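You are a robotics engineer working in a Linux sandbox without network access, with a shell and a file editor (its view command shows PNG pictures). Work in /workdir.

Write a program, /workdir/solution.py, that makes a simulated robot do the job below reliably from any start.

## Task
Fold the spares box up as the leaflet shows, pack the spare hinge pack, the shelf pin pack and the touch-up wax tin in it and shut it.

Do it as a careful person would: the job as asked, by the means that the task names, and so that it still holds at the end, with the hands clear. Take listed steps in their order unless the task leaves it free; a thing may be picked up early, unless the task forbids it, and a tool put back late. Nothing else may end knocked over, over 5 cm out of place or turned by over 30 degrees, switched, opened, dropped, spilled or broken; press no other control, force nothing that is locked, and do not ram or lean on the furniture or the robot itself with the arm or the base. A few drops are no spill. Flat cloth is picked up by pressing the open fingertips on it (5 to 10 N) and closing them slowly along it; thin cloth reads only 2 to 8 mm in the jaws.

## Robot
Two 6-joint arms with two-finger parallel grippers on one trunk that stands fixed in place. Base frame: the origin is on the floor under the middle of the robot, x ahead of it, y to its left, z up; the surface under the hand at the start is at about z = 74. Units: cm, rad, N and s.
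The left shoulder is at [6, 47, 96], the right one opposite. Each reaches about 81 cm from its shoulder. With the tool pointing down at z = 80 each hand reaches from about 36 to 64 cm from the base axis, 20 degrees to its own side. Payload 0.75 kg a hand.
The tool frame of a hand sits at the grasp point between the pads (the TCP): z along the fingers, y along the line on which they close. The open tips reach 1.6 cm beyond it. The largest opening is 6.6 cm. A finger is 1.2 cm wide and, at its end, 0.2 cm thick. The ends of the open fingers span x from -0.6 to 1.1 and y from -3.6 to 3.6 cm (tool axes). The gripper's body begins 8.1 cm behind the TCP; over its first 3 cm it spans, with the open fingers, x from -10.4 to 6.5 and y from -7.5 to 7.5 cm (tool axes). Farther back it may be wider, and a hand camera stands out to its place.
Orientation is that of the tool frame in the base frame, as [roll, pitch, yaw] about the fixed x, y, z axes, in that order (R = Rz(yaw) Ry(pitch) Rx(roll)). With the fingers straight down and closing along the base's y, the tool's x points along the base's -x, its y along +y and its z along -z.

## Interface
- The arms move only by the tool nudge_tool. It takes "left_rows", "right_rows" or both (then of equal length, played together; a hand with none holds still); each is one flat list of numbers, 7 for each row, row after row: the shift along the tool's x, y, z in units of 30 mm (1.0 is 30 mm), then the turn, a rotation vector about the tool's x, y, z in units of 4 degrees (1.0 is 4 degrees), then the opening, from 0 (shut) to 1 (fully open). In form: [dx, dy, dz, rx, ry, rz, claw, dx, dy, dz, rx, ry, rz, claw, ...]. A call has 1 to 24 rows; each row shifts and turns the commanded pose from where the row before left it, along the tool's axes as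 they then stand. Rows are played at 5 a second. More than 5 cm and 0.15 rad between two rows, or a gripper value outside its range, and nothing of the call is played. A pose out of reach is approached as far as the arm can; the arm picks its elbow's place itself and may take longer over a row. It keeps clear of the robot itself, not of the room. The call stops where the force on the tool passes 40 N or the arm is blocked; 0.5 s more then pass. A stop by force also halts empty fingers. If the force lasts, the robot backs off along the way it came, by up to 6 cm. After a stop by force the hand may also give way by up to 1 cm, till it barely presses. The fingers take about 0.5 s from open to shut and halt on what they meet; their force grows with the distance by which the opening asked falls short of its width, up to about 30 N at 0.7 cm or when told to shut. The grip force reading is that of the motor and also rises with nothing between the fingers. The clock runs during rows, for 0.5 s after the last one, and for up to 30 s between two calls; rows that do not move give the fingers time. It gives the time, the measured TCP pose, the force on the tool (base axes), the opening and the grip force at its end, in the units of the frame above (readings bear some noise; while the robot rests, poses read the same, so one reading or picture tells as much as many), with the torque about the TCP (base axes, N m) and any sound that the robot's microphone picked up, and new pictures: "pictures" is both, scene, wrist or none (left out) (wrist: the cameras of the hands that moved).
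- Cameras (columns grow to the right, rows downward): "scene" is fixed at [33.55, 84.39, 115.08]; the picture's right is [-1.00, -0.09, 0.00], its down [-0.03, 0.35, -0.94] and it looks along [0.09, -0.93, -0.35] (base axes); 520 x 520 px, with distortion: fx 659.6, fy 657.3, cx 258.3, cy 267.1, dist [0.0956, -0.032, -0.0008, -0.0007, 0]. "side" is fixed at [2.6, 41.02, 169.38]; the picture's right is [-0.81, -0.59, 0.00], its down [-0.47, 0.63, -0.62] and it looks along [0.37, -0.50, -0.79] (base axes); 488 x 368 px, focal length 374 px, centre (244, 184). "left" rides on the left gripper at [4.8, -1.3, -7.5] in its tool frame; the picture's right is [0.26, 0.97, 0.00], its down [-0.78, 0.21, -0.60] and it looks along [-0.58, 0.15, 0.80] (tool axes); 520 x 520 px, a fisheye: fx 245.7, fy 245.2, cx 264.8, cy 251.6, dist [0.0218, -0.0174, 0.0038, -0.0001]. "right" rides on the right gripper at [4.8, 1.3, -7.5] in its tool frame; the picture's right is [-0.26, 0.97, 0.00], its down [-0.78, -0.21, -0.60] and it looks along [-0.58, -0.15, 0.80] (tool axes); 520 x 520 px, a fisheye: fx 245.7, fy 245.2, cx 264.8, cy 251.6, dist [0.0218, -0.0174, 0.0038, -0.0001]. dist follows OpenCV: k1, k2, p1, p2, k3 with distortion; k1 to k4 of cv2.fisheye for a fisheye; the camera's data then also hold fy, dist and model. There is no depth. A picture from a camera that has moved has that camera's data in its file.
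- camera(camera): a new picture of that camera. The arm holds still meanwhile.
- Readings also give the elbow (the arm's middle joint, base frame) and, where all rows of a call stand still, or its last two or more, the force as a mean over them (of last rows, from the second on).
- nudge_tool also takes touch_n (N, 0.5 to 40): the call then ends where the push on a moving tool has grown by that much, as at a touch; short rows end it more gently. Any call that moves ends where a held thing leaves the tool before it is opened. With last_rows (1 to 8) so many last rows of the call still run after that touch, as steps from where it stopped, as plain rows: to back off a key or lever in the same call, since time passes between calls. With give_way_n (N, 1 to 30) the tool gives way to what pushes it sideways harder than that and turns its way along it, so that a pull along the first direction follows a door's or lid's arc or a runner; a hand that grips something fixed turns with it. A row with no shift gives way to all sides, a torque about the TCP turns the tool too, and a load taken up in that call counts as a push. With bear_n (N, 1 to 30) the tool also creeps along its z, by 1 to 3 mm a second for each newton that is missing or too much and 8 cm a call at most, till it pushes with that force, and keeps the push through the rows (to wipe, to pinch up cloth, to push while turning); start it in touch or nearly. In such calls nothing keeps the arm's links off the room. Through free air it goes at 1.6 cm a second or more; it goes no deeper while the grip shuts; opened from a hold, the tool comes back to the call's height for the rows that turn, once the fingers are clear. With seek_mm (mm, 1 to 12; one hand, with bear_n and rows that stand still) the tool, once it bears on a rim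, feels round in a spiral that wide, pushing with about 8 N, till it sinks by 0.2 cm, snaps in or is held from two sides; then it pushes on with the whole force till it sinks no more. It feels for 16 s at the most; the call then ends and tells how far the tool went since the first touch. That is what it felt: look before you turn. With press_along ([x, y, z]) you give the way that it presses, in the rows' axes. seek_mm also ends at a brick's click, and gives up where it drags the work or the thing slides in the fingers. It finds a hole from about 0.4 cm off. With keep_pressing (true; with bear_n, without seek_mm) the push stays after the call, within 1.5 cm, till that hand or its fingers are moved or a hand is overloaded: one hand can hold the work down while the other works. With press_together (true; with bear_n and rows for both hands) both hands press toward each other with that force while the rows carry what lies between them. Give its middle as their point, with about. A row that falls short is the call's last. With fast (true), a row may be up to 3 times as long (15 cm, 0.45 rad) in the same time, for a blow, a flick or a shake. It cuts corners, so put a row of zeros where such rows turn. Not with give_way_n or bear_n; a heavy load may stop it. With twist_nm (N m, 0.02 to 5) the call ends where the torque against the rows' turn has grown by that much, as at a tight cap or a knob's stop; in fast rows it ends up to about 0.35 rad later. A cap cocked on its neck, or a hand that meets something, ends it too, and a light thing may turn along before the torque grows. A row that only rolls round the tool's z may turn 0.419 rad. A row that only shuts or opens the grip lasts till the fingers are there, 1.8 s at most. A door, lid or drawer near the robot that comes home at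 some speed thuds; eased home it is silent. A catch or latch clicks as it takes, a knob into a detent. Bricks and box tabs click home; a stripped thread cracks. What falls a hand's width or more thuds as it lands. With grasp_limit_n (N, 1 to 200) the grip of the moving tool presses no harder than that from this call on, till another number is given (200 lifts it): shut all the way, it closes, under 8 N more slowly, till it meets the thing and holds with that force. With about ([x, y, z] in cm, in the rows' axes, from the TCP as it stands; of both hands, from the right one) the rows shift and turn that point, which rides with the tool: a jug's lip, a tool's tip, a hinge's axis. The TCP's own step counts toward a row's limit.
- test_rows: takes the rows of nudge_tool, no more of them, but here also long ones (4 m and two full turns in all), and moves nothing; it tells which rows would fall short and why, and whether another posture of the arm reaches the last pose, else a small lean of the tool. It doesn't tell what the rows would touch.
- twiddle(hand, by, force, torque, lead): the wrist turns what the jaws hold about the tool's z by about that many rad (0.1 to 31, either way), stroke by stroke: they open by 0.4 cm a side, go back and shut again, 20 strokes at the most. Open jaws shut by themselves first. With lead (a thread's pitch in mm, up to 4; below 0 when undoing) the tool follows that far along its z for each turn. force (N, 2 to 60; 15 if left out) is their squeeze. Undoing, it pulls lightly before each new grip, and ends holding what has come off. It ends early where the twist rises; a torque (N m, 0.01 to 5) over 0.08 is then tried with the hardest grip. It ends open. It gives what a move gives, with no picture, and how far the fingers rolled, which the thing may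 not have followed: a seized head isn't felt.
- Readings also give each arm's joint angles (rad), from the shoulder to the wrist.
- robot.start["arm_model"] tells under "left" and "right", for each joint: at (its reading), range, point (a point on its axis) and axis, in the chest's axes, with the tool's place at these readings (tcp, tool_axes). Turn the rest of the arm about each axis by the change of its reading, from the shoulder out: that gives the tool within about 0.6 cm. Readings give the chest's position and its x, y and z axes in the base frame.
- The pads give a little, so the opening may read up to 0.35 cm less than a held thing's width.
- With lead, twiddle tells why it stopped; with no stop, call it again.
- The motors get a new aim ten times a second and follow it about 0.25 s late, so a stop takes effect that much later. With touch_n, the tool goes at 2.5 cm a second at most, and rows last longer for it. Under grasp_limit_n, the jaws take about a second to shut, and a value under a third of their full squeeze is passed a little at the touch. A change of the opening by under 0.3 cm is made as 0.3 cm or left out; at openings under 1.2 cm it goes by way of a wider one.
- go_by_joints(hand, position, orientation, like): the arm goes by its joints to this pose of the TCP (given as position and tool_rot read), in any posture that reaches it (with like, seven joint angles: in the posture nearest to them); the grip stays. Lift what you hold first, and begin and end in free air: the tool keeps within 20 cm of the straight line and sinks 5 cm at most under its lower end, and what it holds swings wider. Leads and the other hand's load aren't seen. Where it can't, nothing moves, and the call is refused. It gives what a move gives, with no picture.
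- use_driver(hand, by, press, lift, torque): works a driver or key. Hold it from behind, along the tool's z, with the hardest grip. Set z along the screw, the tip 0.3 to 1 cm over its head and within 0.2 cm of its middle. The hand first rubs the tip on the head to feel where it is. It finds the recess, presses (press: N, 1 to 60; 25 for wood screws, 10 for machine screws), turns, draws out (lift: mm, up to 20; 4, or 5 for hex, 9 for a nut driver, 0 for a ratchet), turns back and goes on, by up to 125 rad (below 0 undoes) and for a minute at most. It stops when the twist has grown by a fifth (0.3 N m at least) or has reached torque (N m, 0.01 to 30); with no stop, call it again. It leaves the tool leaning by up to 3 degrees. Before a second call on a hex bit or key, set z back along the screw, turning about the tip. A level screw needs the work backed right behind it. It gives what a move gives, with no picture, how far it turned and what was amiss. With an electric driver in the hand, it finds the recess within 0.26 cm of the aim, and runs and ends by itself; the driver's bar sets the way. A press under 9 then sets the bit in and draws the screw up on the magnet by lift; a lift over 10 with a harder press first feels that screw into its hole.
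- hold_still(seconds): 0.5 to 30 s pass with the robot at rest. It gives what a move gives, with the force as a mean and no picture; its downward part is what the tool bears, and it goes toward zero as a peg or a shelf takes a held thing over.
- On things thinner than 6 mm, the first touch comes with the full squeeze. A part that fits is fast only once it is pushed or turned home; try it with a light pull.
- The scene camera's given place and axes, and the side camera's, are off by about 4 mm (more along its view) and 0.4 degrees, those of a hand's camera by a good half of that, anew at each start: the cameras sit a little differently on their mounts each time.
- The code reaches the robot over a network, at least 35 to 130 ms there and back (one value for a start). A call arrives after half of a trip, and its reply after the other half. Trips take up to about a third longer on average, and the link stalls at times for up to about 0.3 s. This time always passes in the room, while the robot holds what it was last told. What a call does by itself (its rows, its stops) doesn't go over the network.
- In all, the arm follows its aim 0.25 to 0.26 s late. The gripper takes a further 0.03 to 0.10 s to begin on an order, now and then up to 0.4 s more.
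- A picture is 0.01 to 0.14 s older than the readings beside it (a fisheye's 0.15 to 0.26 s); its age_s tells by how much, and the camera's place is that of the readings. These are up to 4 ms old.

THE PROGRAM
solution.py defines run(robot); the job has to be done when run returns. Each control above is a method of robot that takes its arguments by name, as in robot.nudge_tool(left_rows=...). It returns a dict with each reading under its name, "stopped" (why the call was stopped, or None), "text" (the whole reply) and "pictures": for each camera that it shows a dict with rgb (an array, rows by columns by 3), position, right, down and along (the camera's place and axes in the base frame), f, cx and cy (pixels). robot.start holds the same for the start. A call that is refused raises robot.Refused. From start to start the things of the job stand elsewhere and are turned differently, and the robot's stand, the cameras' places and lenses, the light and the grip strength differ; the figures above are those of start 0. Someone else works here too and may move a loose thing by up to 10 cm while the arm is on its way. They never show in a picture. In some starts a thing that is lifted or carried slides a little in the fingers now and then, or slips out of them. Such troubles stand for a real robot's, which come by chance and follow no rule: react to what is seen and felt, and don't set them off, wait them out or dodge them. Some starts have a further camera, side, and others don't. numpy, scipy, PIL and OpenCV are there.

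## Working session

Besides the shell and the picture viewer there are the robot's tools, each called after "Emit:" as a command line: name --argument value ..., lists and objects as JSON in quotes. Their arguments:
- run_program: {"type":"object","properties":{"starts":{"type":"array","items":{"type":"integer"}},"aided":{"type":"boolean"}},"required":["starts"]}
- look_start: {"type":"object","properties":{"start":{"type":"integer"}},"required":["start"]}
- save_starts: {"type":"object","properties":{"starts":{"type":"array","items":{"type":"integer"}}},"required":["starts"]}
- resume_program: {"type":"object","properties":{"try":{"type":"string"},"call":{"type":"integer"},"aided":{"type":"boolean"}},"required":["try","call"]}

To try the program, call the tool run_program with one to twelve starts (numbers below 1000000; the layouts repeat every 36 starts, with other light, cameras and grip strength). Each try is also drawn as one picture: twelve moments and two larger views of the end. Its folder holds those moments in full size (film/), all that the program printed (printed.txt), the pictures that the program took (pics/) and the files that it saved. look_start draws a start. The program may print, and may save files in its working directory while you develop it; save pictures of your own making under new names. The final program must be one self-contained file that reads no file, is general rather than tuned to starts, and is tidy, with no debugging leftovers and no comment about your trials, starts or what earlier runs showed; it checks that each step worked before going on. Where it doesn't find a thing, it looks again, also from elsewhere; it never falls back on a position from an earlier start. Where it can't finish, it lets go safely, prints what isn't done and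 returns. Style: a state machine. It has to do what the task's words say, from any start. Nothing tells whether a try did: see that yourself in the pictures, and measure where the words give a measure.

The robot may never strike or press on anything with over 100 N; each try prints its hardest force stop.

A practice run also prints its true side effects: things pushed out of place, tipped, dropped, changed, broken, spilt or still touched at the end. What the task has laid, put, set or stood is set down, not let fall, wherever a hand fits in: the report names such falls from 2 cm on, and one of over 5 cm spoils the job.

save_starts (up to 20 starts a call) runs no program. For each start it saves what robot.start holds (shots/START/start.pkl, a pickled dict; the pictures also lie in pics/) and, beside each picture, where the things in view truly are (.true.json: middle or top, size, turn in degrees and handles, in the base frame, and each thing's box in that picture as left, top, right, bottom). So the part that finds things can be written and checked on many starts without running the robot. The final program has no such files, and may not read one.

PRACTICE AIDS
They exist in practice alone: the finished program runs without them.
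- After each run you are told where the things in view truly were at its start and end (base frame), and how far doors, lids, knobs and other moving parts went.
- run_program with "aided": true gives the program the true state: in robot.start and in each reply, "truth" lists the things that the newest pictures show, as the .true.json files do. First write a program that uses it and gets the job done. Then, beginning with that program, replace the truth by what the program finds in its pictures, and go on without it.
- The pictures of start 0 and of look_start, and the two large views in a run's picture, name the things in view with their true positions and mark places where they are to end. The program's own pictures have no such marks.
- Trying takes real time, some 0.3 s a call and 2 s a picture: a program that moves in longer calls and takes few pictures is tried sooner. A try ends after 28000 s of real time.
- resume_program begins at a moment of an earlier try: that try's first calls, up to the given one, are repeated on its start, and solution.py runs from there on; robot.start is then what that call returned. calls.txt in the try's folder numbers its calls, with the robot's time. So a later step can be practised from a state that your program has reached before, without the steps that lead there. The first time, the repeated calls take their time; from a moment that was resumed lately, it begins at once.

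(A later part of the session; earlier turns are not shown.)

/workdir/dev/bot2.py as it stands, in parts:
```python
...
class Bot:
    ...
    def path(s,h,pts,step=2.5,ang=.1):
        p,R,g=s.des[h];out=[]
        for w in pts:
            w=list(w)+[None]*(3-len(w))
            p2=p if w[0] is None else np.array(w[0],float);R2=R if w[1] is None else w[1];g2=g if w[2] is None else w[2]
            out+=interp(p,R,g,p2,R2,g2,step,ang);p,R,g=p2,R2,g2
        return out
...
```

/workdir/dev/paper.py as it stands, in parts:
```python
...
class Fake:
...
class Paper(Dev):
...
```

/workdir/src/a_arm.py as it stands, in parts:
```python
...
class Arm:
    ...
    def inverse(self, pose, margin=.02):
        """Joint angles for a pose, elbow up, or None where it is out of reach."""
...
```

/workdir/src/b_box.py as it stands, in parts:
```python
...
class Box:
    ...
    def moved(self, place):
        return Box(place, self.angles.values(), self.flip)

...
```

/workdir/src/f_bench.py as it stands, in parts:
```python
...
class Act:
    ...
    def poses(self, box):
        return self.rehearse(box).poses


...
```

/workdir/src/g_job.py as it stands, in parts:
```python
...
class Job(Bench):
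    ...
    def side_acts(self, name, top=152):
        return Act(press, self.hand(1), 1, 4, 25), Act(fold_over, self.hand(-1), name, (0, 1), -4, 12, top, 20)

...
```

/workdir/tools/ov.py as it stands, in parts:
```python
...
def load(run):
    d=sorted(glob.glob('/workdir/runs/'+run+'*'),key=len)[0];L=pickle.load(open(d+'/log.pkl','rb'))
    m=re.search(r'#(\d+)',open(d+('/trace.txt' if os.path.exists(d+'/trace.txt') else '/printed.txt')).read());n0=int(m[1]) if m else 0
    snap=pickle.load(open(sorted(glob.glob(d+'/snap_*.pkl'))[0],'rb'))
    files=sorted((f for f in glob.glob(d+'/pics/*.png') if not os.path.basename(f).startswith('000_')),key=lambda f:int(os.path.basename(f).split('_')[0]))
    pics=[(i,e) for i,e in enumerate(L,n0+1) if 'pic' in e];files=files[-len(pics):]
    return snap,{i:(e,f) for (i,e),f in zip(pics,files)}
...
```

```bash
cd /workdir && cat src/e_moves.py; cat tools/room.py; cat dev/paper.py
```

```text
# ---------------------------------------------------------------------------------- moves
# Each move takes the box as last seen and a hand, and begins and ends in free air. `end` is -1 for
# the hand that works from the front wall's end of the box and 1 for the one at the lid's end.

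def raised(pose, height):
    """The pose with its tips at this height over the table."""
    return pose._replace(p=np.array([*pose.p[:2], TABLE + height]))


def press(box, hand, end, v, lean, force=18., u=0., z=CARD):
    """Puts the shut fingertips on the card and keeps pressing. It ends in touch."""
    def at(height):
        return box.hand(u, v, height + .6 * sin(lean), (0, -end), lean)

    hand.go(at(z + 8))
    hand.go(at(z + 1), step=1.5, rest=0)
    hand.go(at(z), step=.3, rest=0)
    hand.bear(-force * Z)


def clamp(box, hand, end, u, v, lean):
    """Grips a standing side at its foot and keeps pressing it on the table. It ends in touch."""
    def at(height, w):
        return box.hand(9.65 * u, v, height + .6 * sin(lean), (0, -end), lean, w)

    hand.go(at(8, 4.5))
    hand.go(at(1.2, 4.5), step=1.5, rest=0)
    hand.go(at(.8, 4.5), at(.8, 0), grasp_limit_n=200)
    hand.go(at(CARD, 0), step=.3, rest=0)
    hand.bear(-16 * Z)


def let_go(hand):
    """Ends a press or a clamp."""
    hand.bear(0 * Z)
    if hand.width > .1:
        hand.grip(3)
    hand.shift(9 * Z, step=1.5, rest=0)


def waypoints(box, place):
    far = max(np.linalg.norm((place - box.place)[:2]) / 1.2, abs(place[2] - box.place[2]) / 3, 1)
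    return [box.moved(box.place + t * (place - box.place)) for t in span(0, 1, 1 / far)]


def drag(box, hand, place, end, v, lean):
    """Shifts the flat blank under the fingertips; this can't turn it."""
    press(box, hand, end, v, lean, 10)
    way = np.array([*(place - box.place)[:2], 0])
    hand.load = -10 * Z + 3 * unit(way)
    hand.shift(way, step=.7, rest=2)
    hand.bear(0 * Z)
    hand.shift(9 * Z, step=1.5, rest=0)


def slide(box, hand, place, u, v, camera, lean):
    """Takes a standing wall by its faces and slides the box to a place."""
    hand.go(box.hand(u, v, 9, camera, lean, 4.5))
    hand.go(box.hand(u, v, 3, camera, lean, 4.5), step=1.2, rest=0)
    hand.grip(0, rest=2, grasp_limit_n=200)
    hand.play([stop.hand(u, v, 3, camera, lean) for stop in waypoints(box, place)], rest=2)
    hand.grip(3.5)
    hand.shift(6 * Z, step=1.5, rest=0)


def prise(box, hand, name, camera, along, dip, top):
    """Pins the card beside a crease with one finger, and prises the panel up with the other.

    Rolled back by `dip` degrees, the hand has one tip on the card and the other on the table;
    from there it rolls on to `top`. The jaws close only a little, in case the card slips out.
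    """
    cut, rest = Section(box, name, camera, along), box[name]
    edge = cut.length * cos(rest) + CARD / 2 * sin(rest)
    above = cut.hand(cut.at(1.5, 8), 0, OPEN)
    hand.go(above)
    hand.go(*(cut.hand(cut.at(edge + .55, z), -6, OPEN, 1) for z in (8, 1.5)), step=1.2, rest=0)
    hand.go(cut.hand(cut.at(edge + .55, .7), -6, OPEN, 1), step=.4)
    hand.settle(cut.out, .2)
    hand.go(*(cut.hand(cut.at(edge + x, z), -6, OPEN, 1) for x, z in ((.55, -.1), (-.2, 0))), step=.25, rest=2)
    pivot = cut.at((hand.pose.p - cut.origin) @ cut.out - OPEN / 2, .2)
    hand.relax()
    hand.load = -28 * Z
    pinch = [cut.hand(pivot, roll, OPEN - .1, -1)._replace(w=w) for roll, w in
             ((-dip, 6.2), (-dip, 6.2), (.4 - dip, 5.8), (.9 - dip, 5.8), (0, 5.4), (2, 5.4))]
    hand.play([cut.hand(pivot, -dip, OPEN, -1)] * 5 + pinch, rest=0, grasp_limit_n=10)
    w = hand.width
    least = w - .5 - top / 24
    hand.play([cut.hand(pivot + .15 * sin(roll) * Z, roll, w, -1)._replace(w=least) for roll in span(2, top, 4.2)])
    if hand.width > least + .2 and hand.squeeze > 1.5:
        hand.play([cut.hand(pivot, roll, w, -1)._replace(w=hand.width - .6) for roll in span(top, .36 * top, 6)],
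                  rest=0)
        hand.relax()
        hand.play([hand.aim] * 2 + [hand.aim._replace(w=OPEN)] * 2, rest=0)
    hand.relax()
    hand.shift(2 * Z, step=.6, rest=0)
    hand.go(above, step=1.5, rest=0)


def fold_over(box, hand, name, camera, along, lean, top, dwell):
    """Leads a raised panel over with one pad, far past upright, since the card springs back."""
    cut, rest, w = Section(box, name, camera, along), box[name], 6.5
    R, radius = box.hand(0, 0, 0, camera, lean).R, cut.length - 1.3

    def at(angle, clear=0.):
        x, z = radius * cos(angle), CARD / 2 + radius * sin(angle) - CARD / 2 * cos(angle)
        if angle <= 90:
            x = cut.length * cos(angle)
            z = max(.7, cut.length * sin(angle) - np.interp(angle, (30, 90), (2, 1.2)))
        return Pose(cut.at(x + CARD / 2 * sin(angle) + clear - w / 2, z), R, w)

    hand.go(raised(at(rest, .9), 8))
    hand.go(at(rest, .9), step=1.2, rest=0)
    hand.go(at(rest), step=.4, rest=0)
    hand.play([at(angle) for angle in span(rest, 95, 5)], rest=0)
    hand.load = 5 * cut.way(205)
    hand.play([at(angle) for angle in span(95, top - 12, 5)], rest=0)
    hand.load = 4 * cut.way(top + 90)
    hand.play([at(angle) for angle in span(top - 12, top, 3)], rest=2)
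    hand.settle(cut.way(top + 90), .15, 0)
    hand.wait(dwell)
    hand.relax()
    hand.play([at(angle) for angle in span(top, min(75, top - 70), 7)], rest=0)
    hand.go(raised(hand.aim, 8), rest=0)


def sweep_ear(box, hand, name, lean, top):
    """Sweeps an ear of a standing side into the box with the back of the shut fingers."""
    u, v = np.sign(PANELS[name].crease[:2])

    def at(angle):
        clear = 1.15 * abs(cos(angle)) + 1.2 * abs(sin(angle)) + CARD / 2
        return box.hand(u * (9.65 - 3.8 * sin(angle) + clear * cos(angle)),
                        v * (8.32 + 3.8 * cos(angle) + clear * sin(angle)), 3.3, (0, -v), lean)

    angle = box[name] - 20
    hand.go(raised(at(angle), 8))
    hand.go(at(angle), step=1.2, rest=0)
    for goal in (max(100, angle + 10), top):
        hand.load = 3 * box.way(-u * cos(goal - 15), -v * sin(goal - 15))
        hand.play([at(a) for a in span(angle, goal, 6)])
        angle = goal
    hand.wait(15)
    hand.relax()
    hand.play([at(a) for a in span(top, 60, 8)], rest=0)
    hand.go(raised(hand.aim, 8), rest=0)


def wall_section(box):
    """The front wall's crease, its points at a radius and angle, and where the inner wall ends."""
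    cut = Section(box, "front wall", (-1, 0))
    _, v, z = box.local(box.folded(np.array([[0, -19.55, CARD / 2]])))[0]
    return cut, lambda radius, angle: cut.at(0, CARD / 2) + radius * cut.way(angle), (-8.65 - v, z)


def lift_front_wall(box, hand):
    """Takes the raised inner wall by its faces and swings the front wall up by it."""
    cut, arc, _ = wall_section(box)

    def at(angle, w, clear=0.):
        slope = np.interp(angle, (0, 75), (50, 100))
        return cut.hand(arc(6, angle) + (3.1 + clear) * cut.way(slope), slope - 90, w)

    hand.go(at(0, OPEN, 6))
    hand.go(at(0, OPEN), step=.8, rest=0)
    hand.go(at(0, 0), rest=4, grasp_limit_n=200)
    hand.play([at(angle, 0) for angle in span(0, 75, 4)])
    hand.wait(2)
    hand.play([at(angle, 0) for angle in span(75, 40, 5)], rest=0)
    hand.go(at(40, 5), at(40, 5, 4), step=1., rest=0)


def break_wall_top(box, hand):
    """Grips the wall deep by its faces and rolls the wrist, which breaks its stiff top crease."""
    cut, arc, (x, z) = wall_section(box)
    slowly = dict(step=.7, angle=4, rest=0, grasp_limit_n=200)
    hand.go(cut.hand(cut.at(x + .1, z + 2), -20, 5))
    hand.go(*(cut.hand(arc(4.6, a), roll, w) for a, roll, w in
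              ((42, -20, 4), (42, -20, 2), (45, -20, 0), (45, -19, 0))), **slowly)
    hand.go(cut.hand(arc(4.8, 35), 0), cut.hand(arc(5, 25), 20), **slowly)
    hand.load = -3 * Z
    hand.go(cut.hand(arc(5.1, 17), 35), cut.hand(arc(5.1, 15), 48), **slowly)
    hand.wait(8)
    hand.relax()
    hand.go(cut.hand(arc(5.3, 26), 15), cut.hand(arc(5.5, 28), 15, 5), **slowly)
    hand.go(cut.hand(cut.at(7.2, 2.2), 0, OPEN, 1), cut.hand(cut.at(7.2, 10), 0, OPEN, 1), step=1., rest=0)


def roll_wall_over(box, hand):
    """Leads the front wall up with the outer finger and the inner wall down with the inner one."""
    cut, arc, _ = wall_section(box)
    slowly = dict(step=.7, angle=4, rest=0, grasp_limit_n=200)
    hand.go(cut.hand(cut.at(7.2, 10), 0, OPEN, 1))
    hand.go(cut.hand(cut.at(7.2, 2.2), 0, OPEN, 1), cut.hand(cut.at(6, 1.8), -25, OPEN, 1), **slowly)
    hand.go(*(cut.hand(arc(4.7, a) + CARD / 2 * cut.way(a - 90), np.interp(a, (30, 85), (-25, -40)), OPEN, 1)
              for a in (25, 45, 60, 75, 88)), **slowly)
    for x, z, roll, w, less, load in ((.2, 4.8, -40, 4.2, 0, 0), (.14, 4.8, -20, 3.8, 0, 0),
                                      (.14, 4.6, 0, 3.4, .1, 2), (.2, 2.5, 0, 3.3, 0, 2), (.2, .75, 0, 3.3, 0, 0),
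                                      (.14, .75, 0, 2.4, .3, 0), (.14, .75, 0, 1, 1, 0)):
        hand.load = -load * Z
        hand.go(cut.hand(cut.at(x, z), roll, w, 1)._replace(w=w - less), **slowly)
    hand.grip(0, rest=3)
    hand.grip(2.5)
    hand.shift(8 * Z, step=1., rest=0)


def lock_wall(box, hand, height, roll):
    """Squeezes the doubled wall and rocks it, so that its tabs click into their slots."""
    cut = Section(box, "front wall", (-1, 0))
    hand.go(cut.hand(cut.at(-.35, 9), 0, 5))
    hand.go(cut.hand(cut.at(-.35, height), 0, 5), step=1., rest=0)
    hand.grip(0, rest=3, grasp_limit_n=200)
    hand.go(cut.hand(hand.aim.p, roll), angle=2, rest=2)
    hand.go(cut.hand(hand.aim.p, 0), angle=2)
    hand.grip(3)
    hand.shift(7 * Z, step=1.2, rest=0)


def lid_section(box):
    """The back wall's crease, and where the lid ends as a radius and an angle about it."""
    _, v, z = box.local(box.folded(np.array([[0, 30.2, CARD / 2]])))[0] - (0, 8.65, CARD / 2)
    return Section(box, "back wall", (-1, 0)), np.hypot(v, z), np.degrees(np.arctan2(z, v))


def on_flap_faces(cut, radius, angle, slope, w=0., out=2.2):
    """The jaws across the flap, which leaves the lid's end (at a radius and angle) at a slope."""
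    return cut.hand(cut.at(0, CARD / 2) + radius * cut.way(angle) + out * cut.way(slope), slope - 90, w)


def take_flap(box, hand, slope):
    """Grips the flap by its faces. It ends in touch."""
    def at(w, out):
        return on_flap_faces(*lid_section(box), slope, w, out)

    hand.go(at(OPEN, 9))
    hand.go(at(OPEN, 3.1), step=.8)
    hand.go(at(1.5, 3.1), rest=3, grasp_limit_n=200)
    hand.go(at(1.5, 2.2), step=.4)
    hand.grip(0, rest=3)


def raise_back_wall(box, hand):
    """Stands the back wall and the lid up, then lays them back so that the lid can be worked."""
    cut, first = lid_section(box)[0], max(50, box["flap"])
    take_flap(box, hand, first)
    arc = [on_flap_faces(cut, 21.62, angle, np.interp(angle, (0, 92), (first, 80)))
           for angle in np.linspace(0, 92, 32)]
    hand.play(arc, rest=2)
    hand.wait(2)
    hand.play(arc[::-1])
    hand.wait(15)
    hand.go(*(on_flap_faces(cut, 21.62, 0, first, 3, out) for out in (2.2, 8)), step=1., rest=0)


def crease_lid(box, hand):
    """Lifts the lid off the pinned back wall, so that it stays far enough up to get under it."""
    cut, rest, flap = Section(box, "lid", (-1, 0)), box["lid"], box["flap"]
    take_flap(box, hand, rest + flap)

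    def at(angle, w=0., out=2.2):
        return on_flap_faces(cut, 16.32, angle, min(angle + flap, 112), w, out)

    hand.play([at(angle) for angle in span(rest, 58, 3)])
    hand.wait(8)
    hand.play([at(angle) for angle in span(58, 25, 4)])
    hand.go(at(25, 5), at(25, 5, 8), rest=0)


def stand_lid_up(box, hand):
    """Gets under the lid's end and swings it upright."""
    cut, radius, rest = lid_section(box)
    x, z = max(radius * cos(rest), 17), np.clip(radius * sin(rest) - 2.5, .45, 4)
    lean, first, reach = min(62, 46 + 5 * z), np.degrees(np.arctan2(z, x - 1)), np.hypot(z, x - 1)

    def at(angle):
        r = np.interp(angle, (first, first + 12, 65), (reach, reach - 2, 14))
        return cut.hand(cut.at(0, CARD / 2) + r * cut.way(angle) + .2 * cut.way(angle - 90),
                        -np.interp(angle, (first, first + 12, 50, 90), (lean, 66, 66, 50)))

    hand.go(cut.hand(cut.at(x + 3.5, z + 10), -lean))
    hand.go(cut.hand(cut.at(x + 3.5, z), -lean), cut.hand(cut.at(x - 1, z), -lean), step=1.2)
    hand.play([at(angle) for angle in span(first, 89, 3)], rest=2)


def astride_fold(box, gap):
    """Open jaws on the fold between back wall and lid, with the lid `gap` degrees from shut.

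    The upper finger brings the lid down, and the back wall up with it. The lower one passes the
    fold well outside, then closes in to keep the back wall upright.
    """
    cut = lid_section(box)[0]
    fold = cut.at(0, CARD / 2) + 5.3 * cut.way(min(90, 123 - gap))
    lean = np.interp(gap, (0, 10, 20, 36, 50), (30, 32, 36.5, 46, 42))
    return cut.hand(fold + 5 * cut.way(180 - gap) + CARD / 2 * cut.way(90 - gap), -lean,
                    np.interp(gap, (28, 36), (5.95, 6.5)), -1)


def lid_gap(box):
    """By how many degrees the lid is short of level."""
    return 180 - box["back wall"] - box["lid"]


def bring_lid_over(box, hand, gap):
    """Brings the lid over till it is `gap` degrees from shut. It ends in touch."""
    astride = astride_fold(box, 68)
    stand_lid_up(box, hand)
    hand.go(Pose(astride.p - OPEN / 2 * lid_section(box)[0].way(-42), astride.R, 0), astride, step=1.)
    hand.play([astride_fold(box, g) for g in span(68, gap, 2.5)], rest=3)


def on_flap(box, gap, flap, radius):
    """Shut fingers with their upper corner on the flap, at a radius from its crease."""
    cut = lid_section(box)[0]
    p = cut.at(0, 5.44) + 16.32 * cut.way(180 - gap) + radius * cut.way(180 - gap + flap)
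    p = p + CARD / 2 * cut.way(90 - gap + flap) - box.way(0, .4, .4)
    return box.hand(*box.local(p), (0, 1), 45)


def press_home(box, hand, deeper=0.):
    """Presses the lid's end down flush with the walls, and holds it there till the creases take it."""
    def at(z):
        return box.hand(0, -5.8, z + .6 * sin(30), (0, 1), 30)

    hand.go(at(14))
    hand.go(at(9), step=1.5, rest=0)
    hand.go(at(5.45 - deeper), step=.4)
    hand.settle(Z, .15)
    hand.wait(20)
    hand.relax()
    hand.go(at(14), step=1.2, rest=0)


def tuck_reach(box, hand):
    """The poses that the hand at the front needs for tucking the flap in."""
    hand.go(*(on_flap(box, *pose) for pose in ((28, 20, 4), (26, 108, 3.1), (10, 108, 1.6))))
"python3 tools/room.py RUN [call]: paper run; on 'no room' print what limits"
import sys;sys.path[:0]=['/workdir/dev']
from paper import *
import paper as P
def parts(j,acts,box,stops=()):
    points,card=j.traces(acts,box,stops);o=dict(plat=j.solids[0].gap(points)[0]-1.1,leaf=j.solids[1].gap(points)[0]-1.1,card=j.solids[1].gap(card)[0]-.4,cplat=j.solids[0].gap(card)[0]-.4)
    for a in acts:
        g=a.rehearse(box);w=np.array([p.p-a.hand.hand*p.R[:,2] for p in g.poses])-a.hand.shoulder
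        o[a.move.__name__+' reach']=REACH-np.linalg.norm(w,axis=1).max();o[a.move.__name__+' lee']=leeway(a.hand,sample(g.pushes))[0]-.7
    return {k:round(float(v),1) for k,v in o.items() if v<1}
def arrange(j,*acts,**k):
    try: Job.arrange(j,*acts,**k)
    except Fault:
        box=j.box;print('NO ROOM',[(a.move.__name__,a.details[:1]) for a in acts],np.round(box.place,1),parts(j,acts,box),'leaflet',np.round(j.solids[1].offsets,1),np.round(j.solids[1].normals[3],2))
        home=HOME*(1,box.flip,1);shifts=np.array([(x,y,0) for x in np.arange(27,52,.75) for y in np.arange(-28,22,2.)])-home
        for yaw in sorted({-24,-16,-8,0,8,16,24,round(box.place[2])}):
            t=box.moved(home+(0,0,yaw));s=j.slack(acts,t,shifts);pl=t.place+shifts[s.argmax()]
            print(yaw,'%.1f'%s.max(),(s>-.8).sum(),pl,parts(j,acts,box.moved(pl)),j.feasible(acts,box.moved(pl)))
            if s.max()>-.8:
                st=waypoints(box,pl)[::-3];print('     here %.1f'%j.slack([],box)[0],[(c.hand.name[0],round(j.slack([c],box,stops=st)[0],1),j.feasible([c],box)) for c in j.carriers(pl)])
        raise
Paper.arrange=arrange
P.paper(*P.args)
"paper run from a snapshot: perfect tracking, the box does what is expected. python3 dev/paper.py RUNDIR [call] [until]"
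import sys;sys.path[:0]=['/workdir/dev']
from drv import *
import drv,base
drv.trace=print
class Fake:
    Refused=RuntimeError;n=0;T={};fresh=set();time=0;rows=0
    def hold_still(s,seconds): s.time+=seconds;s.n+=1
    def __init__(s): s.log=[{}]
def play(s,paths,rest=1,carrying=False,**o):
    n=max(map(len,paths.values()))+rest;s.robot.n+=(n+23)//24;s.robot.time+=n*.2+.7*((n+23)//24)
    for arm,path in paths.items():
        full=glide(arm.aim,path,3,6.7)
        for p in full:
            q=arm.solve(p)
            pts=hand_points([p])
            for k,sol in enumerate(JOB.solids):
                g=sol.gap(pts)[0]
                if g<0: JOB.warn(f'hits solid {k} {g:.1f}')
            if pts[:,2].min()<TABLE-.7: JOB.warn('under table %.1f'%pts[:,2].min())
            if JOB.other(arm) not in paths:
                d=cKDTree(hand_points([JOB.other(arm).pose])).query(pts)[0].min()
                if d<1.5: JOB.warn(f'hands {d:.1f}')
        arm.angles=q-arm.offset;arm.aim=path[-1];arm.width=path[-1].w if path[-1].w>0 else min(arm.width,JOB.held)
        if 'grasp_limit_n' in o and o['grasp_limit_n']==10: arm.width=5.6;arm.squeeze=8
Rig.play=play;Rig.take=lambda s,r:None
def see(s,view,reach=0):
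    s.quality=1;s.forget(ANGLES,1);s.forget(PLACE,.1);return True
Tracker.see=see;Item.stays=lambda s,v:True
class Paper(Dev):
    held=0.;warned=None
    def warn(s,m):
        k=(s.doing,m.split()[:-1])
        if k!=s.warned: print('   !!',s.doing,m)
        s.warned=k
    def picture(s,hand):
        s.npics+=1;hand.play([hand.aim],rest=2);s.rig.robot.n+=1;v=s.views[hand].imagined(hand.aim);return v
    def look(s,hand,*names,**k): Job.look(s,hand,*names,**k)
    def perform(s,act):
        s.doing=act.move.__name__;t=time.time()
        if VERB or act.move in(slide,drag):s.say(act.move.__name__,act.hand.name[0],*[np.round(d,1) if not isinstance(d,str) else d for d in act.details[:3]])
        Job.perform(s,act);s.doing='after '+s.doing
        if act.move is lock_wall:s.rig.clicks+=2
    def sight(s,item,view,within=.15): item.error=.1;return True
    def pick(s,item,hand):
        s.held=item.lying[1];s.doing='pick';Job.pick(s,item,hand);s.held=0;R=hand.aim.R
        if R[2,2]>-.999: print('   grasp',item.name,np.round(item.centre[:2]),'lean %.0f roll %.0f'%(np.degrees(np.arcsin(R[2,0])),np.degrees(np.arcsin(R[2,1]))))
    def carry(s,item,hand,goal): s.held=item.lying[1];s.doing='carry';Job.carry(s,item,hand,goal);s.held=0
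    def snapshot(s):pass
VERB='-v' in sys.argv;args=[a for a in sys.argv[1:] if a!='-v']
def paper(d,call=None,until=None):
    global JOB
    f=sorted(glob.glob(f'/workdir/runs/{d}*/snap_{int(call):04d}_*.pkl' if call else f'/workdir/runs/{d}*/snap_*.pkl'))[0]
    j=JOB=Paper.__new__(Paper);j.__dict__.update(pickle.load(open(f,'rb')));j.rig.robot=Fake();j.state=getattr(j,j.state);j.doing='';t0=time.time()
    print(f[14:],np.round(j.box.place,1))
    try:
        while j.state and j.state.__name__!=until:
            name=j.state.__name__;t=time.time();j.state=j.state()
            if VERB:print('==',name,'done #%d t=%.0f cpu %.1f'%(j.rig.robot.n,j.rig.robot.time,time.time()-t))
    except Fault as e: print('   FAULT in',name,e,[f'{x.name}:{x.lineno}' for x in traceback.extract_tb(e.__traceback__)[1:]])
    print('   end #%d t=%.0f pics %d cpu %.0f'%(j.rig.robot.n,j.rig.robot.time,j.npics,time.time()-t0),np.round(j.box.place,1));return j
if __name__=='__main__': paper(*args)
```

```bash
cd /workdir && cat src/a_arm.py; ls runs/084_start47 | head -30; grep -v "^ *$" runs/084_start47/trace.txt | cut -c1-220 | tail -40
```

```text
import copy
import itertools
import re
from collections import Counter, namedtuple
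from contextlib import contextmanager, suppress

import cv2
import numpy as np
from scipy.ndimage import map_coordinates, maximum_filter1d
from scipy.optimize import least_squares
from scipy.spatial import cKDTree
from scipy.spatial.transform import Rotation

X, Y, Z = np.eye(3)


class Fault(Exception):
    """A step has not gone as planned."""


def unit(v):
    return np.asarray(v, float) / np.linalg.norm(v)


def cos(degrees):
    return np.cos(np.radians(degrees))


def sin(degrees):
    return np.sin(np.radians(degrees))


def turn(vector):
    """The rotation matrix of a rotation vector (rad)."""
    return cv2.Rodrigues(np.asarray(vector, float))[0]


def spin(axis, degrees):
    return turn(np.radians(degrees) * np.asarray(axis))


def turn_of(matrix):
    return Rotation.from_matrix(matrix).as_rotvec()


def span(first, last, step):
    """Even steps of at most `step` after `first`, up to and with `last`."""
    count = max(1, int(np.ceil(abs(last - first) / step)))
    return np.linspace(first, last, count + 1)[1:]


# ---------------------------------------------------------------------------------- arms

TIP = 1.6           # from the TCP to the fingertips
OPEN = 6.6          # widest opening
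JOINTS = [0, 1, 3, 4, 5, 6]
SOFTNESS = np.array([.003, .002, .003, .008, .008, .01])    # rad per N m
STICTION = np.array([.002, .014, .008, .003, .003, .005])   # rad by which a joint trails

# p: the point between the fingertips, R: the tool's axes, w: the opening
Pose = namedtuple("Pose", "p R w")


def axes(fingers, camera):
    """Tool axes from the way the fingers point and the side that the camera is on."""
    z = unit(fingers)
    x = unit(camera - z * (z @ camera))
    return np.column_stack([x, np.cross(z, x), z])


def between(start, end, t):
    return Pose(start.p + t * (end.p - start.p), start.R @ turn(t * turn_of(start.R.T @ end.R)),
                start.w + t * (end.w - start.w))


def strides(start, end, step, angle):
    """How many rows of at most `step` cm and `angle` degrees lie between two poses."""
    twist = np.degrees(np.linalg.norm(turn_of(start.R.T @ end.R)))
    return max(1, int(np.ceil(max(np.linalg.norm(end.p - start.p) / step, twist / angle) - 1e-6)))


def glide(start, poses, step=2.5, angle=6.):
    """Straight legs through the poses."""
    rows = []
    for end in poses:
        count = strides(start, end, step, angle)
        rows += [between(start, end, (k + 1) / count) for k in range(count)]
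        start = end
    return rows


def subdivide(tracks, step, angle):
    """Tracks of poses that are played together, less their first pose, in rows no longer than this."""
    legs = list(zip(*(zip(track, track[1:]) for track in tracks)))
    counts = [max(strides(*leg, step, angle) for leg in together) for together in legs]
    return [[between(*together[k], (i + 1) / count) for together, count in zip(legs, counts)
             for i in range(count)] for k in range(len(tracks))]


class Arm:
    """Kinematics of one arm, and the commands that make up for its sag and friction."""

    def __init__(self, name, reading):
        model = reading["arm_model"][name]
        points = np.array(model["point"])[JOINTS] + reading["chest position"]
        hinges = np.array(model["axis"])[JOINTS]
        up = np.sign(hinges[0, 2])
        self.name = name
        self.signs = np.array([up, 1, 1, up, 1, up])
        self.limits = np.array(model["range"])[JOINTS]
        self.shoulder = points[1]
        tcp = np.array(model["tcp"]) + reading["chest position"]
        self.upper = np.linalg.norm(points[2] - points[1])
        self.fore = np.linalg.norm(points[4] - points[2])
        self.hand = np.linalg.norm(tcp - points[4]) + TIP
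        rise = points[2] - points[1]
        self.crank = np.arctan2(rise @ np.cross(hinges[1], Z), rise[2]) - model["at"][1]
        self.offset = np.zeros(6)       # true joint angles less those that are read
        self.stand = np.zeros(3)        # how far the arm truly stands from where it is said to
        self.heading = np.zeros(6)      # the way each joint last moved
        self.load = np.zeros(3)         # the force that the hand is to exert
        self.borne = np.zeros(3)        # the force that it has been exerting
        self.trim = np.zeros(3)         # added to the aim where the hand has been found to lag
        self.read(reading)
        self.command = self.reported
        self.aim = self.pose
        self.meant = self.angles        # the joint angles last aimed at

    def read(self, reading):
        self.angles = np.array(reading[self.name + "_joint angles"])[JOINTS] * self.signs
        self.width = reading[self.name + "_grip_width"]
        self.squeeze = reading[self.name + "_grip_force"]
        R = Rotation.from_euler("xyz", reading[self.name + "_tool_rot"]).as_matrix()
        self.reported = Pose(reading[self.name + "_position"] + TIP * R[:, 2], R, self.width)

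    @property
    def pose(self):
        """Where the hand truly is."""
        return Pose(*self.forward(self.angles + self.offset)[:2], self.width)

    def forward(self, q):
        """Fingertip point, tool axes, and a point and the axis of every joint."""
        frames = [np.eye(3)]
        for axis, angle in zip((Z, Y, Y, Z, Y, Z), q):
            frames.append(frames[-1] @ turn(axis * angle))
        shoulder = self.shoulder + self.stand
        elbow = shoulder + frames[2] @ turn(Y * self.crank)[:, 2] * self.upper
        wrist = elbow + frames[3][:, 2] * self.fore
        points = np.array([shoulder, shoulder, elbow, wrist, wrist, wrist])
        hinges = np.array([f[:, k] for f, k in zip(frames, (2, 1, 1, 2, 1, 2))])
        return wrist + frames[6][:, 2] * self.hand, frames[6], points, hinges

    def inverse(self, pose, margin=.02):
        """Joint angles for a pose, elbow up, or None where it is out of reach."""
        x, y, z = pose.p - self.hand * pose.R[:, 2] - self.shoulder - self.stand
        reach = np.sqrt(x * x + y * y + z * z)
        if not 20 < reach < self.upper + self.fore - .3:
            return None
        slant = np.arctan2(np.hypot(x, y), z)
        excess = (self.upper ** 2 - self.fore ** 2) / reach
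        upper = slant - np.arccos((reach + excess) / (2 * self.upper)) - self.crank
        fore = slant + np.arccos((reach - excess) / (2 * self.fore))
        waist = np.arctan2(y, x)
        R = (turn(Z * waist) @ turn(Y * fore)).T @ pose.R
        q = np.array([waist, upper, fore - upper, np.arctan2(R[1, 2], R[0, 2]),
                      np.arccos(np.clip(R[2, 2], -1, 1)), np.arctan2(R[2, 1], -R[2, 0])])
        read = (q - self.offset) * self.signs
        inside = (read > self.limits[:, 0] + margin) & (read < self.limits[:, 1] - margin)
        return q if inside.all() else None

    def solve(self, pose):
        q = self.inverse(pose)
        if q is None:
            raise Fault(f"the {self.name} hand can't reach {np.round(pose.p, 1)}")
        return q

    def reckoned(self, pose):
        """Where the robot takes the hand to be at a pose; it always allows for open jaws."""
        q = self.inverse(pose)
        if q is None:
            return pose._replace(w=OPEN)
        tip, R = self.forward(q - self.offset)[:2]
        return Pose(tip - self.stand, R, OPEN)

    def sag(self, q, force):
        """How far the joints give under the arm's weight and a force that the hand exerts."""
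        tip, R, points, hinges = self.forward(q)
        elbow, wrist = points[2], points[3]
        weights = ((1, .8, self.shoulder + .7 * (elbow - self.shoulder)),
                   (2, .32, elbow + (wrist - elbow) / 3),
                   (3, .41, wrist + (elbow - wrist) / 6),
                   (4, .12, wrist + 5 * R[:, 2]),
                   (5, .7, tip - 14.1 * R[:, 2] - R[:, 0]))
        moment = np.cross(tip - points, -force)
        for last, mass, centre in weights:
            moment[:last + 1] += np.cross(centre - points[:last + 1], -9.81 * mass * Z)
        return SOFTNESS * (moment * hinges).sum(1) / 100

    def commands(self, path):
        """For each pose of the path, the command that brings the hand there."""
        angles = [self.solve(pose._replace(p=pose.p + self.trim)) for pose in path]
        result = []
        for k, (pose, q) in enumerate(zip(path, angles)):
            self.heading = np.clip(self.heading + (q - self.meant) / .002, -1, 1)
            self.meant = q
            force = self.borne + (self.load - self.borne) * min(1, (k + 1) / 3)
            asked = q - self.offset - self.sag(q, force) + STICTION * self.heading
            tip, R = self.forward(asked)[:2]
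            result.append(Pose(tip - self.stand, R, pose.w))
        self.borne = self.load
        return result

    def rows(self, commands):
        """The commands as the flat list that nudge_tool takes."""
        numbers, last = [], self.command
        for pose in commands:
            shift = (pose.p - TIP * pose.R[:, 2]) - (last.p - TIP * last.R[:, 2])
            numbers += [*(last.R.T @ shift / 3), *(np.degrees(turn_of(last.R.T @ pose.R)) / 4),
                        np.clip(pose.w / OPEN, 0, 1)]
            last = pose
        return [float(n) for n in numbers]

    def sweep(self, start, end):
        """A straight path on which the joints turn evenly."""
        first, last = self.inverse(start), self.solve(end)
        if first is None:
            first = self.angles + self.offset
        count = max(np.abs(last - first).max() / .08, np.linalg.norm(end.p - start.p) / 2.6, 1)
        path = []
        for t in span(0, 1, 1 / count):
            tip, R = self.forward(first + t * (last - first))[:2]
            pose = Pose(start.p + t * (end.p - start.p), R, start.w + t * (end.w - start.w))
            path.append(pose._replace(p=tip) if self.inverse(pose) is None else pose)
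        return path


class Hand(Arm):
    """An arm on the rig, with the simple motions that the steps are made of."""

    def __init__(self, rig, name):
        super().__init__(name, rig.robot.start)
        self.rig = rig

    def anchor(self):
        """Sends the hand to where it is, after which its commanded pose is known exactly."""
        pose, reading = self.reported, self.rig.reading
        self.rig.call("go_by_joints", hand=self.name, position=reading[self.name + "_position"],
                      orientation=reading[self.name + "_tool_rot"], like=reading[self.name + "_joint angles"])
        self.command, self.aim = pose, self.pose._replace(w=self.aim.w)

    def play(self, path, **options):
        self.rig.play({self: path}, **options)

    def go(self, *poses, step=2.5, angle=6., **options):
        self.play(glide(self.aim, poses, step, angle), **options)

    def shift(self, by, **options):
        self.go(self.aim._replace(p=self.aim.p + by), **options)

    def grip(self, width, **options):
        self.play([self.aim._replace(w=width)], **options)

    def bear(self, force):
        """Makes the hand exert this force where it is."""
        self.load = force
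        self.play([self.aim] * 3, rest=0)

    def relax(self):
        self.load = self.trim = np.zeros(3)

    def settle(self, ways, within=.12, least=-.8):
        """Trims the aim till the hand is where it is meant to be, along the given ways."""
        ways = np.atleast_2d(ways)
        for _ in range(3):
            lag = np.clip(ways @ (self.aim.p - self.pose.p), least, .8)
            if np.linalg.norm(lag) < within:
                return
            self.trim = self.trim + lag @ ways
            self.play([self.aim])

    def wait(self, seconds):
        if seconds:
            self.rig.call("hold_still", seconds=seconds)


class Ghost(Hand):
    """Stands in for a hand to find out through which poses a move would take it."""

    def __init__(self):
        self.poses, self.pushes = [], []    # the latter lie as far beyond as it takes to exert the load
        self.aim, self.load, self.width, self.squeeze = None, np.zeros(3), 5., 10.

    @property
    def pose(self):
        return self.aim

    def play(self, path, **options):
        self.poses += path
        self.pushes += [pose._replace(p=pose.p + self.load / 8) for pose in path]
        self.aim = path[-1]

    def go(self, *poses, **options):
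        self.play(list(poses))

    def settle(self, ways, within=0, least=0):
        pass

    def wait(self, seconds):
        pass


class Rig:
    """Plays paths on the robot and keeps the arms' readings."""

    def __init__(self, robot):
        self.robot, self.reading = robot, robot.start
        self.hands = [Hand(self, name) for name in ("left", "right")]
        self.clicks = 0

    def call(self, control, **arguments):
        try:
            reply = getattr(self.robot, control)(**arguments)
        except self.robot.Refused as refusal:
            raise Fault(str(refusal)) from refusal
        self.take(reply)
        return reply

    def take(self, reply):
        self.reading = reply
        for hand in self.hands:
            hand.read(reply)
        self.clicks += "".join(re.findall("heard:.*", reply["text"])).count("click")

    def play(self, paths, rest=1, carrying=False, **options):
        """Plays a path for each of one or both arms, then `rest` rows at their ends.

        Card that slides out of the jaws ends a call; unless `carrying`, the paths then go on.
        """
        arms, length = list(paths), max(map(len, paths.values())) + rest
        aims = subdivide([[arm.aim] + path + path[-1:] * (length - len(path))
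                          for arm, path in paths.items()], 3, 6.7)
        for arm, path in zip(arms, aims):
            for pose in path:
                arm.solve(pose)
        tracks = subdivide([[arm.command] + arm.commands(path) for arm, path in zip(arms, aims)]
                           + [[arm.aim] + path for arm, path in zip(arms, aims)], 4.6, 8.3)
        commands, aims = dict(zip(arms, tracks)), dict(zip(arms, tracks[len(arms):]))
        first = 0
        while first < len(tracks[0]):
            end = min(first + 24, len(tracks[0]))
            rows = {arm.name + "_rows": arm.rows(commands[arm][first:end]) for arm in arms}
            reply = self.call("nudge_tool", **rows, **options)
            for arm in arms:
                arm.command, arm.aim = commands[arm][end - 1], aims[arm][end - 1]
            trouble = reply["stopped"] or "out of reach" in reply["text"] and "a hand fell short"
            if trouble:
                slid = re.search(r"row (\d+).*left the tool", trouble)
                for arm in paths:
                    arm.command = arm.reported._replace(w=arm.aim.w)
                if slid and not carrying:
                    end = first + int(slid[1]) - 1
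                else:
                    for arm in paths:
                        arm.aim = arm.pose._replace(w=arm.aim.w)
                        arm.load = arm.borne = arm.trim = np.zeros(3)
                    raise Fault(trouble)
            first = end
calls.txt
film
film.png
log.pkl
pics
printed.txt
snap_0075_sides.pkl
snap_0176_sides.pkl
snap_0181_sides.pkl
snap_0186_sides.pkl
snap_0192_sides.pkl
solution.py
trace.txt
== survey #0 t=0 
== sides #75 t=150  @38.3,-21.1,32 e-0.4,-0.5,0
#75 aside spare hinge pack
#78   sight hinge 0.05 [-0.53 -0.34] 0 
#82   sight hinge 0.05 [-0.46 -0.29] 0 
#93 drag r [ 33. -12.  32.]
#105   look r 1p q0.87  @34.6,-12.6,32 e-0.4,-0.3,-0
#105 aside touch-up wax tin
#109   sight wax 0.15 [ 0.3  -0.02] -6 
#112   sight wax 0.03 [-0.05 -0.37] -25 
#115   sight wax 0.04 [-0.11 -0.29] -27 
#126 drag r [ 32.2 -12.   31.5]
#139   look r 1p q0.88  @33.5,-12.5,31 e-0.3,-0.3,-1
#139 prise r far side
#155 prise r far side
#170 FAULT no room to work ['sides:183', 'prise_up:144', 'arrange:345']
== recover #170 t=318 fs=30/29 @31.7,-13.2,28 e-0.3,-0.2,-0
#176   look l 1p q0.88  @31.8,-13.5,28 e-0.2,-0.5,-0
== sides #176 t=332 fs=29/29 @31.8,-13.5,28 e-0.2,-0.5,-0
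#176 FAULT no room to work ['sides:183', 'prise_up:144', 'arrange:345']
== recover #176 t=332 fs=29/29 @31.8,-13.5,28 e-0.2,-0.5,-0
#181   look l 1p q0.88  @31.8,-13.6,28 e-0.2,-0.6,-0
== sides #181 t=337 fs=29/29 @31.8,-13.6,28 e-0.2,-0.6,-0
#181 FAULT no room to work ['sides:183', 'prise_up:144', 'arrange:345']
== recover #181 t=337 fs=29/29 @31.8,-13.6,28 e-0.2,-0.6,-0
#186   look l 1p q0.87  @31.8,-13.5,28 e-0.2,-0.5,-0
== sides #186 t=342 fs=29/29 @31.8,-13.5,28 e-0.2,-0.5,-0
#186 FAULT no room to work ['sides:183', 'prise_up:144', 'arrange:345']
== recover #186 t=342 fs=29/29 @31.8,-13.5,28 e-0.2,-0.5,-0
#192   look l 1p q0.88  @31.8,-13.5,28 e-0.2,-0.5,-0
== sides #192 t=349 fs=29/29 @31.8,-13.5,28 e-0.2,-0.5,-0
#192 FAULT no room to work ['sides:183', 'prise_up:144', 'arrange:345']
== recover #192 t=349 fs=29/29 @31.8,-13.5,28 e-0.2,-0.5,-0
== give_up #194 t=352 fs=29/29 @31.8,-13.5,28 e-0.2,-0.5,-0
END fs=29/29 @31.8,-13.5,28 e-0.2,-0.5,-0 196 38
```

```bash
cd /workdir && cat > /tmp/t47.py <<'E'
import sys;sys.path[:0]=['/workdir/dev']
from paper import *
f=glob.glob('/workdir/runs/084_start47/snap_0176_*.pkl')[0]
j=Paper.__new__(Paper);j.__dict__.update(pickle.load(open(f,'rb')));j.rig.robot=Fake()
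print(j.rig.hands[0].limits.round(2), j.rig.hands[1].limits.round(2),j.rig.hands[1].signs)
def why(acts,box):
    o=[]
    for a in acts:
        h=a.hand;lim=h.limits;h.limits=lim*0+[-9,9]
        Q=[h.inverse(p) for p in a.poses(box)];h.limits=lim
        if any(q is None for q in Q): o.append(a.move.__name__+' reach');continue
        Q=np.array(Q);r=(Q-h.offset)*h.signs;m=np.minimum(r-lim[:,0],lim[:,1]-r).min(0)
        o.append((a.move.__name__,m.round(2).tolist(),Q[:,4].min().round(2)))
    return o
box=j.box
for name in SIDES:
  for yaw in (-30,-20,20,24,28,32,36):
    b=box.moved(np.array([33,-12,yaw]));print(name,yaw,why(j.side_acts(name),b))
E
python3 /tmp/t47.py
```

```text
[[-3.05  3.05]
 [-1.82  1.22]
 [ 0.03  3.11]
 [-3.05  3.05]
 [-1.83  2.2 ]
 [-3.05  3.05]] [[-3.05  3.05]
 [-1.82  1.22]
 [ 0.03  3.11]
 [-3.05  3.05]
 [-1.83  2.2 ]
 [-3.05  3.05]] [1. 1. 1. 1. 1. 1.]
far side -30 [('press', [2.09, 0.08, 0.67, 2.66, 0.95, 1.18], np.float64(1.11)), ('fold_over', [2.26, 0.69, 1.07, 2.83, 1.5, 0.25], np.float64(0.47))]
far side -20 [('press', [2.07, 0.18, 0.89, 2.66, 1.12, 1.04], np.float64(0.94)), ('fold_over', [2.29, 0.63, 1.11, 2.8, 1.43, 0.52], np.float64(0.51))]
far side 20 [('press', [1.92, 0.34, 1.22, 3.02, 1.48, 0.09], np.float64(0.55)), ('fold_over', [2.35, 0.38, 1.21, 2.73, 1.09, 1.28], np.float64(0.76))]
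far side 24 [('press', [1.9, 0.35, 1.23, 3.02, 1.48, -0.04], np.float64(0.55)), ('fold_over', [2.35, 0.36, 1.16, 2.73, 1.05, 1.33], np.float64(0.79))]
far side 28 [('press', [1.89, 0.35, 1.23, 2.95, 1.48, -0.02], np.float64(0.55)), ('fold_over', [2.35, 0.33, 1.11, 2.74, 1.02, 1.38], np.float64(0.82))]
far side 32 [('press', [1.87, 0.34, 1.22, 2.88, 1.47, 0.1], np.float64(0.56)), ('fold_over', [2.35, 0.31, 1.06, 2.74, 0.98, 1.43], np.float64(0.84))]
far side 36 [('press', [1.85, 0.34, 1.21, 2.82, 1.45, 0.22], np.float64(0.58)), ('fold_over', [2.34, 0.28, 1.0, 2.75, 0.95, 1.48], np.float64(0.87))]
near side -30 [('press', [2.09, 0.08, 0.67, 2.66, 0.95, 1.18], np.float64(1.11)), ('fold_over', [1.83, 0.76, 1.03, 2.98, 1.58, -0.08], np.float64(0.41))]
near side -20 [('press', [2.07, 0.18, 0.89, 2.66, 1.12, 1.04], np.float64(0.94)), ('fold_over', [1.86, 0.8, 0.96, 2.88, 1.61, -0.06], np.float64(0.36))]
near side 20 [('press', [1.92, 0.34, 1.22, 3.02, 1.48, 0.09], np.float64(0.55)), ('fold_over', [2.16, 0.76, 0.78, 2.55, 1.49, 1.16], np.float64(0.41))]
near side 24 [('press', [1.9, 0.35, 1.23, 3.02, 1.48, -0.04], np.float64(0.55)), ('fold_over', [2.2, 0.75, 0.78, 2.55, 1.47, 1.27], np.float64(0.43))]
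near side 28 [('press', [1.89, 0.35, 1.23, 2.95, 1.48, -0.02], np.float64(0.55)), ('fold_over', [2.23, 0.74, 0.79, 2.56, 1.45, 1.38], np.float64(0.45))]
near side 32 [('press', [1.87, 0.34, 1.22, 2.88, 1.47, 0.1], np.float64(0.56)), ('fold_over', [2.27, 0.73, 0.8, 2.57, 1.42, 1.48], np.float64(0.48))]
near side 36 [('press', [1.85, 0.34, 1.21, 2.82, 1.45, 0.22], np.float64(0.58)), ('fold_over', [2.3, 0.72, 0.82, 2.58, 1.4, 1.57], np.float64(0.51))]
```

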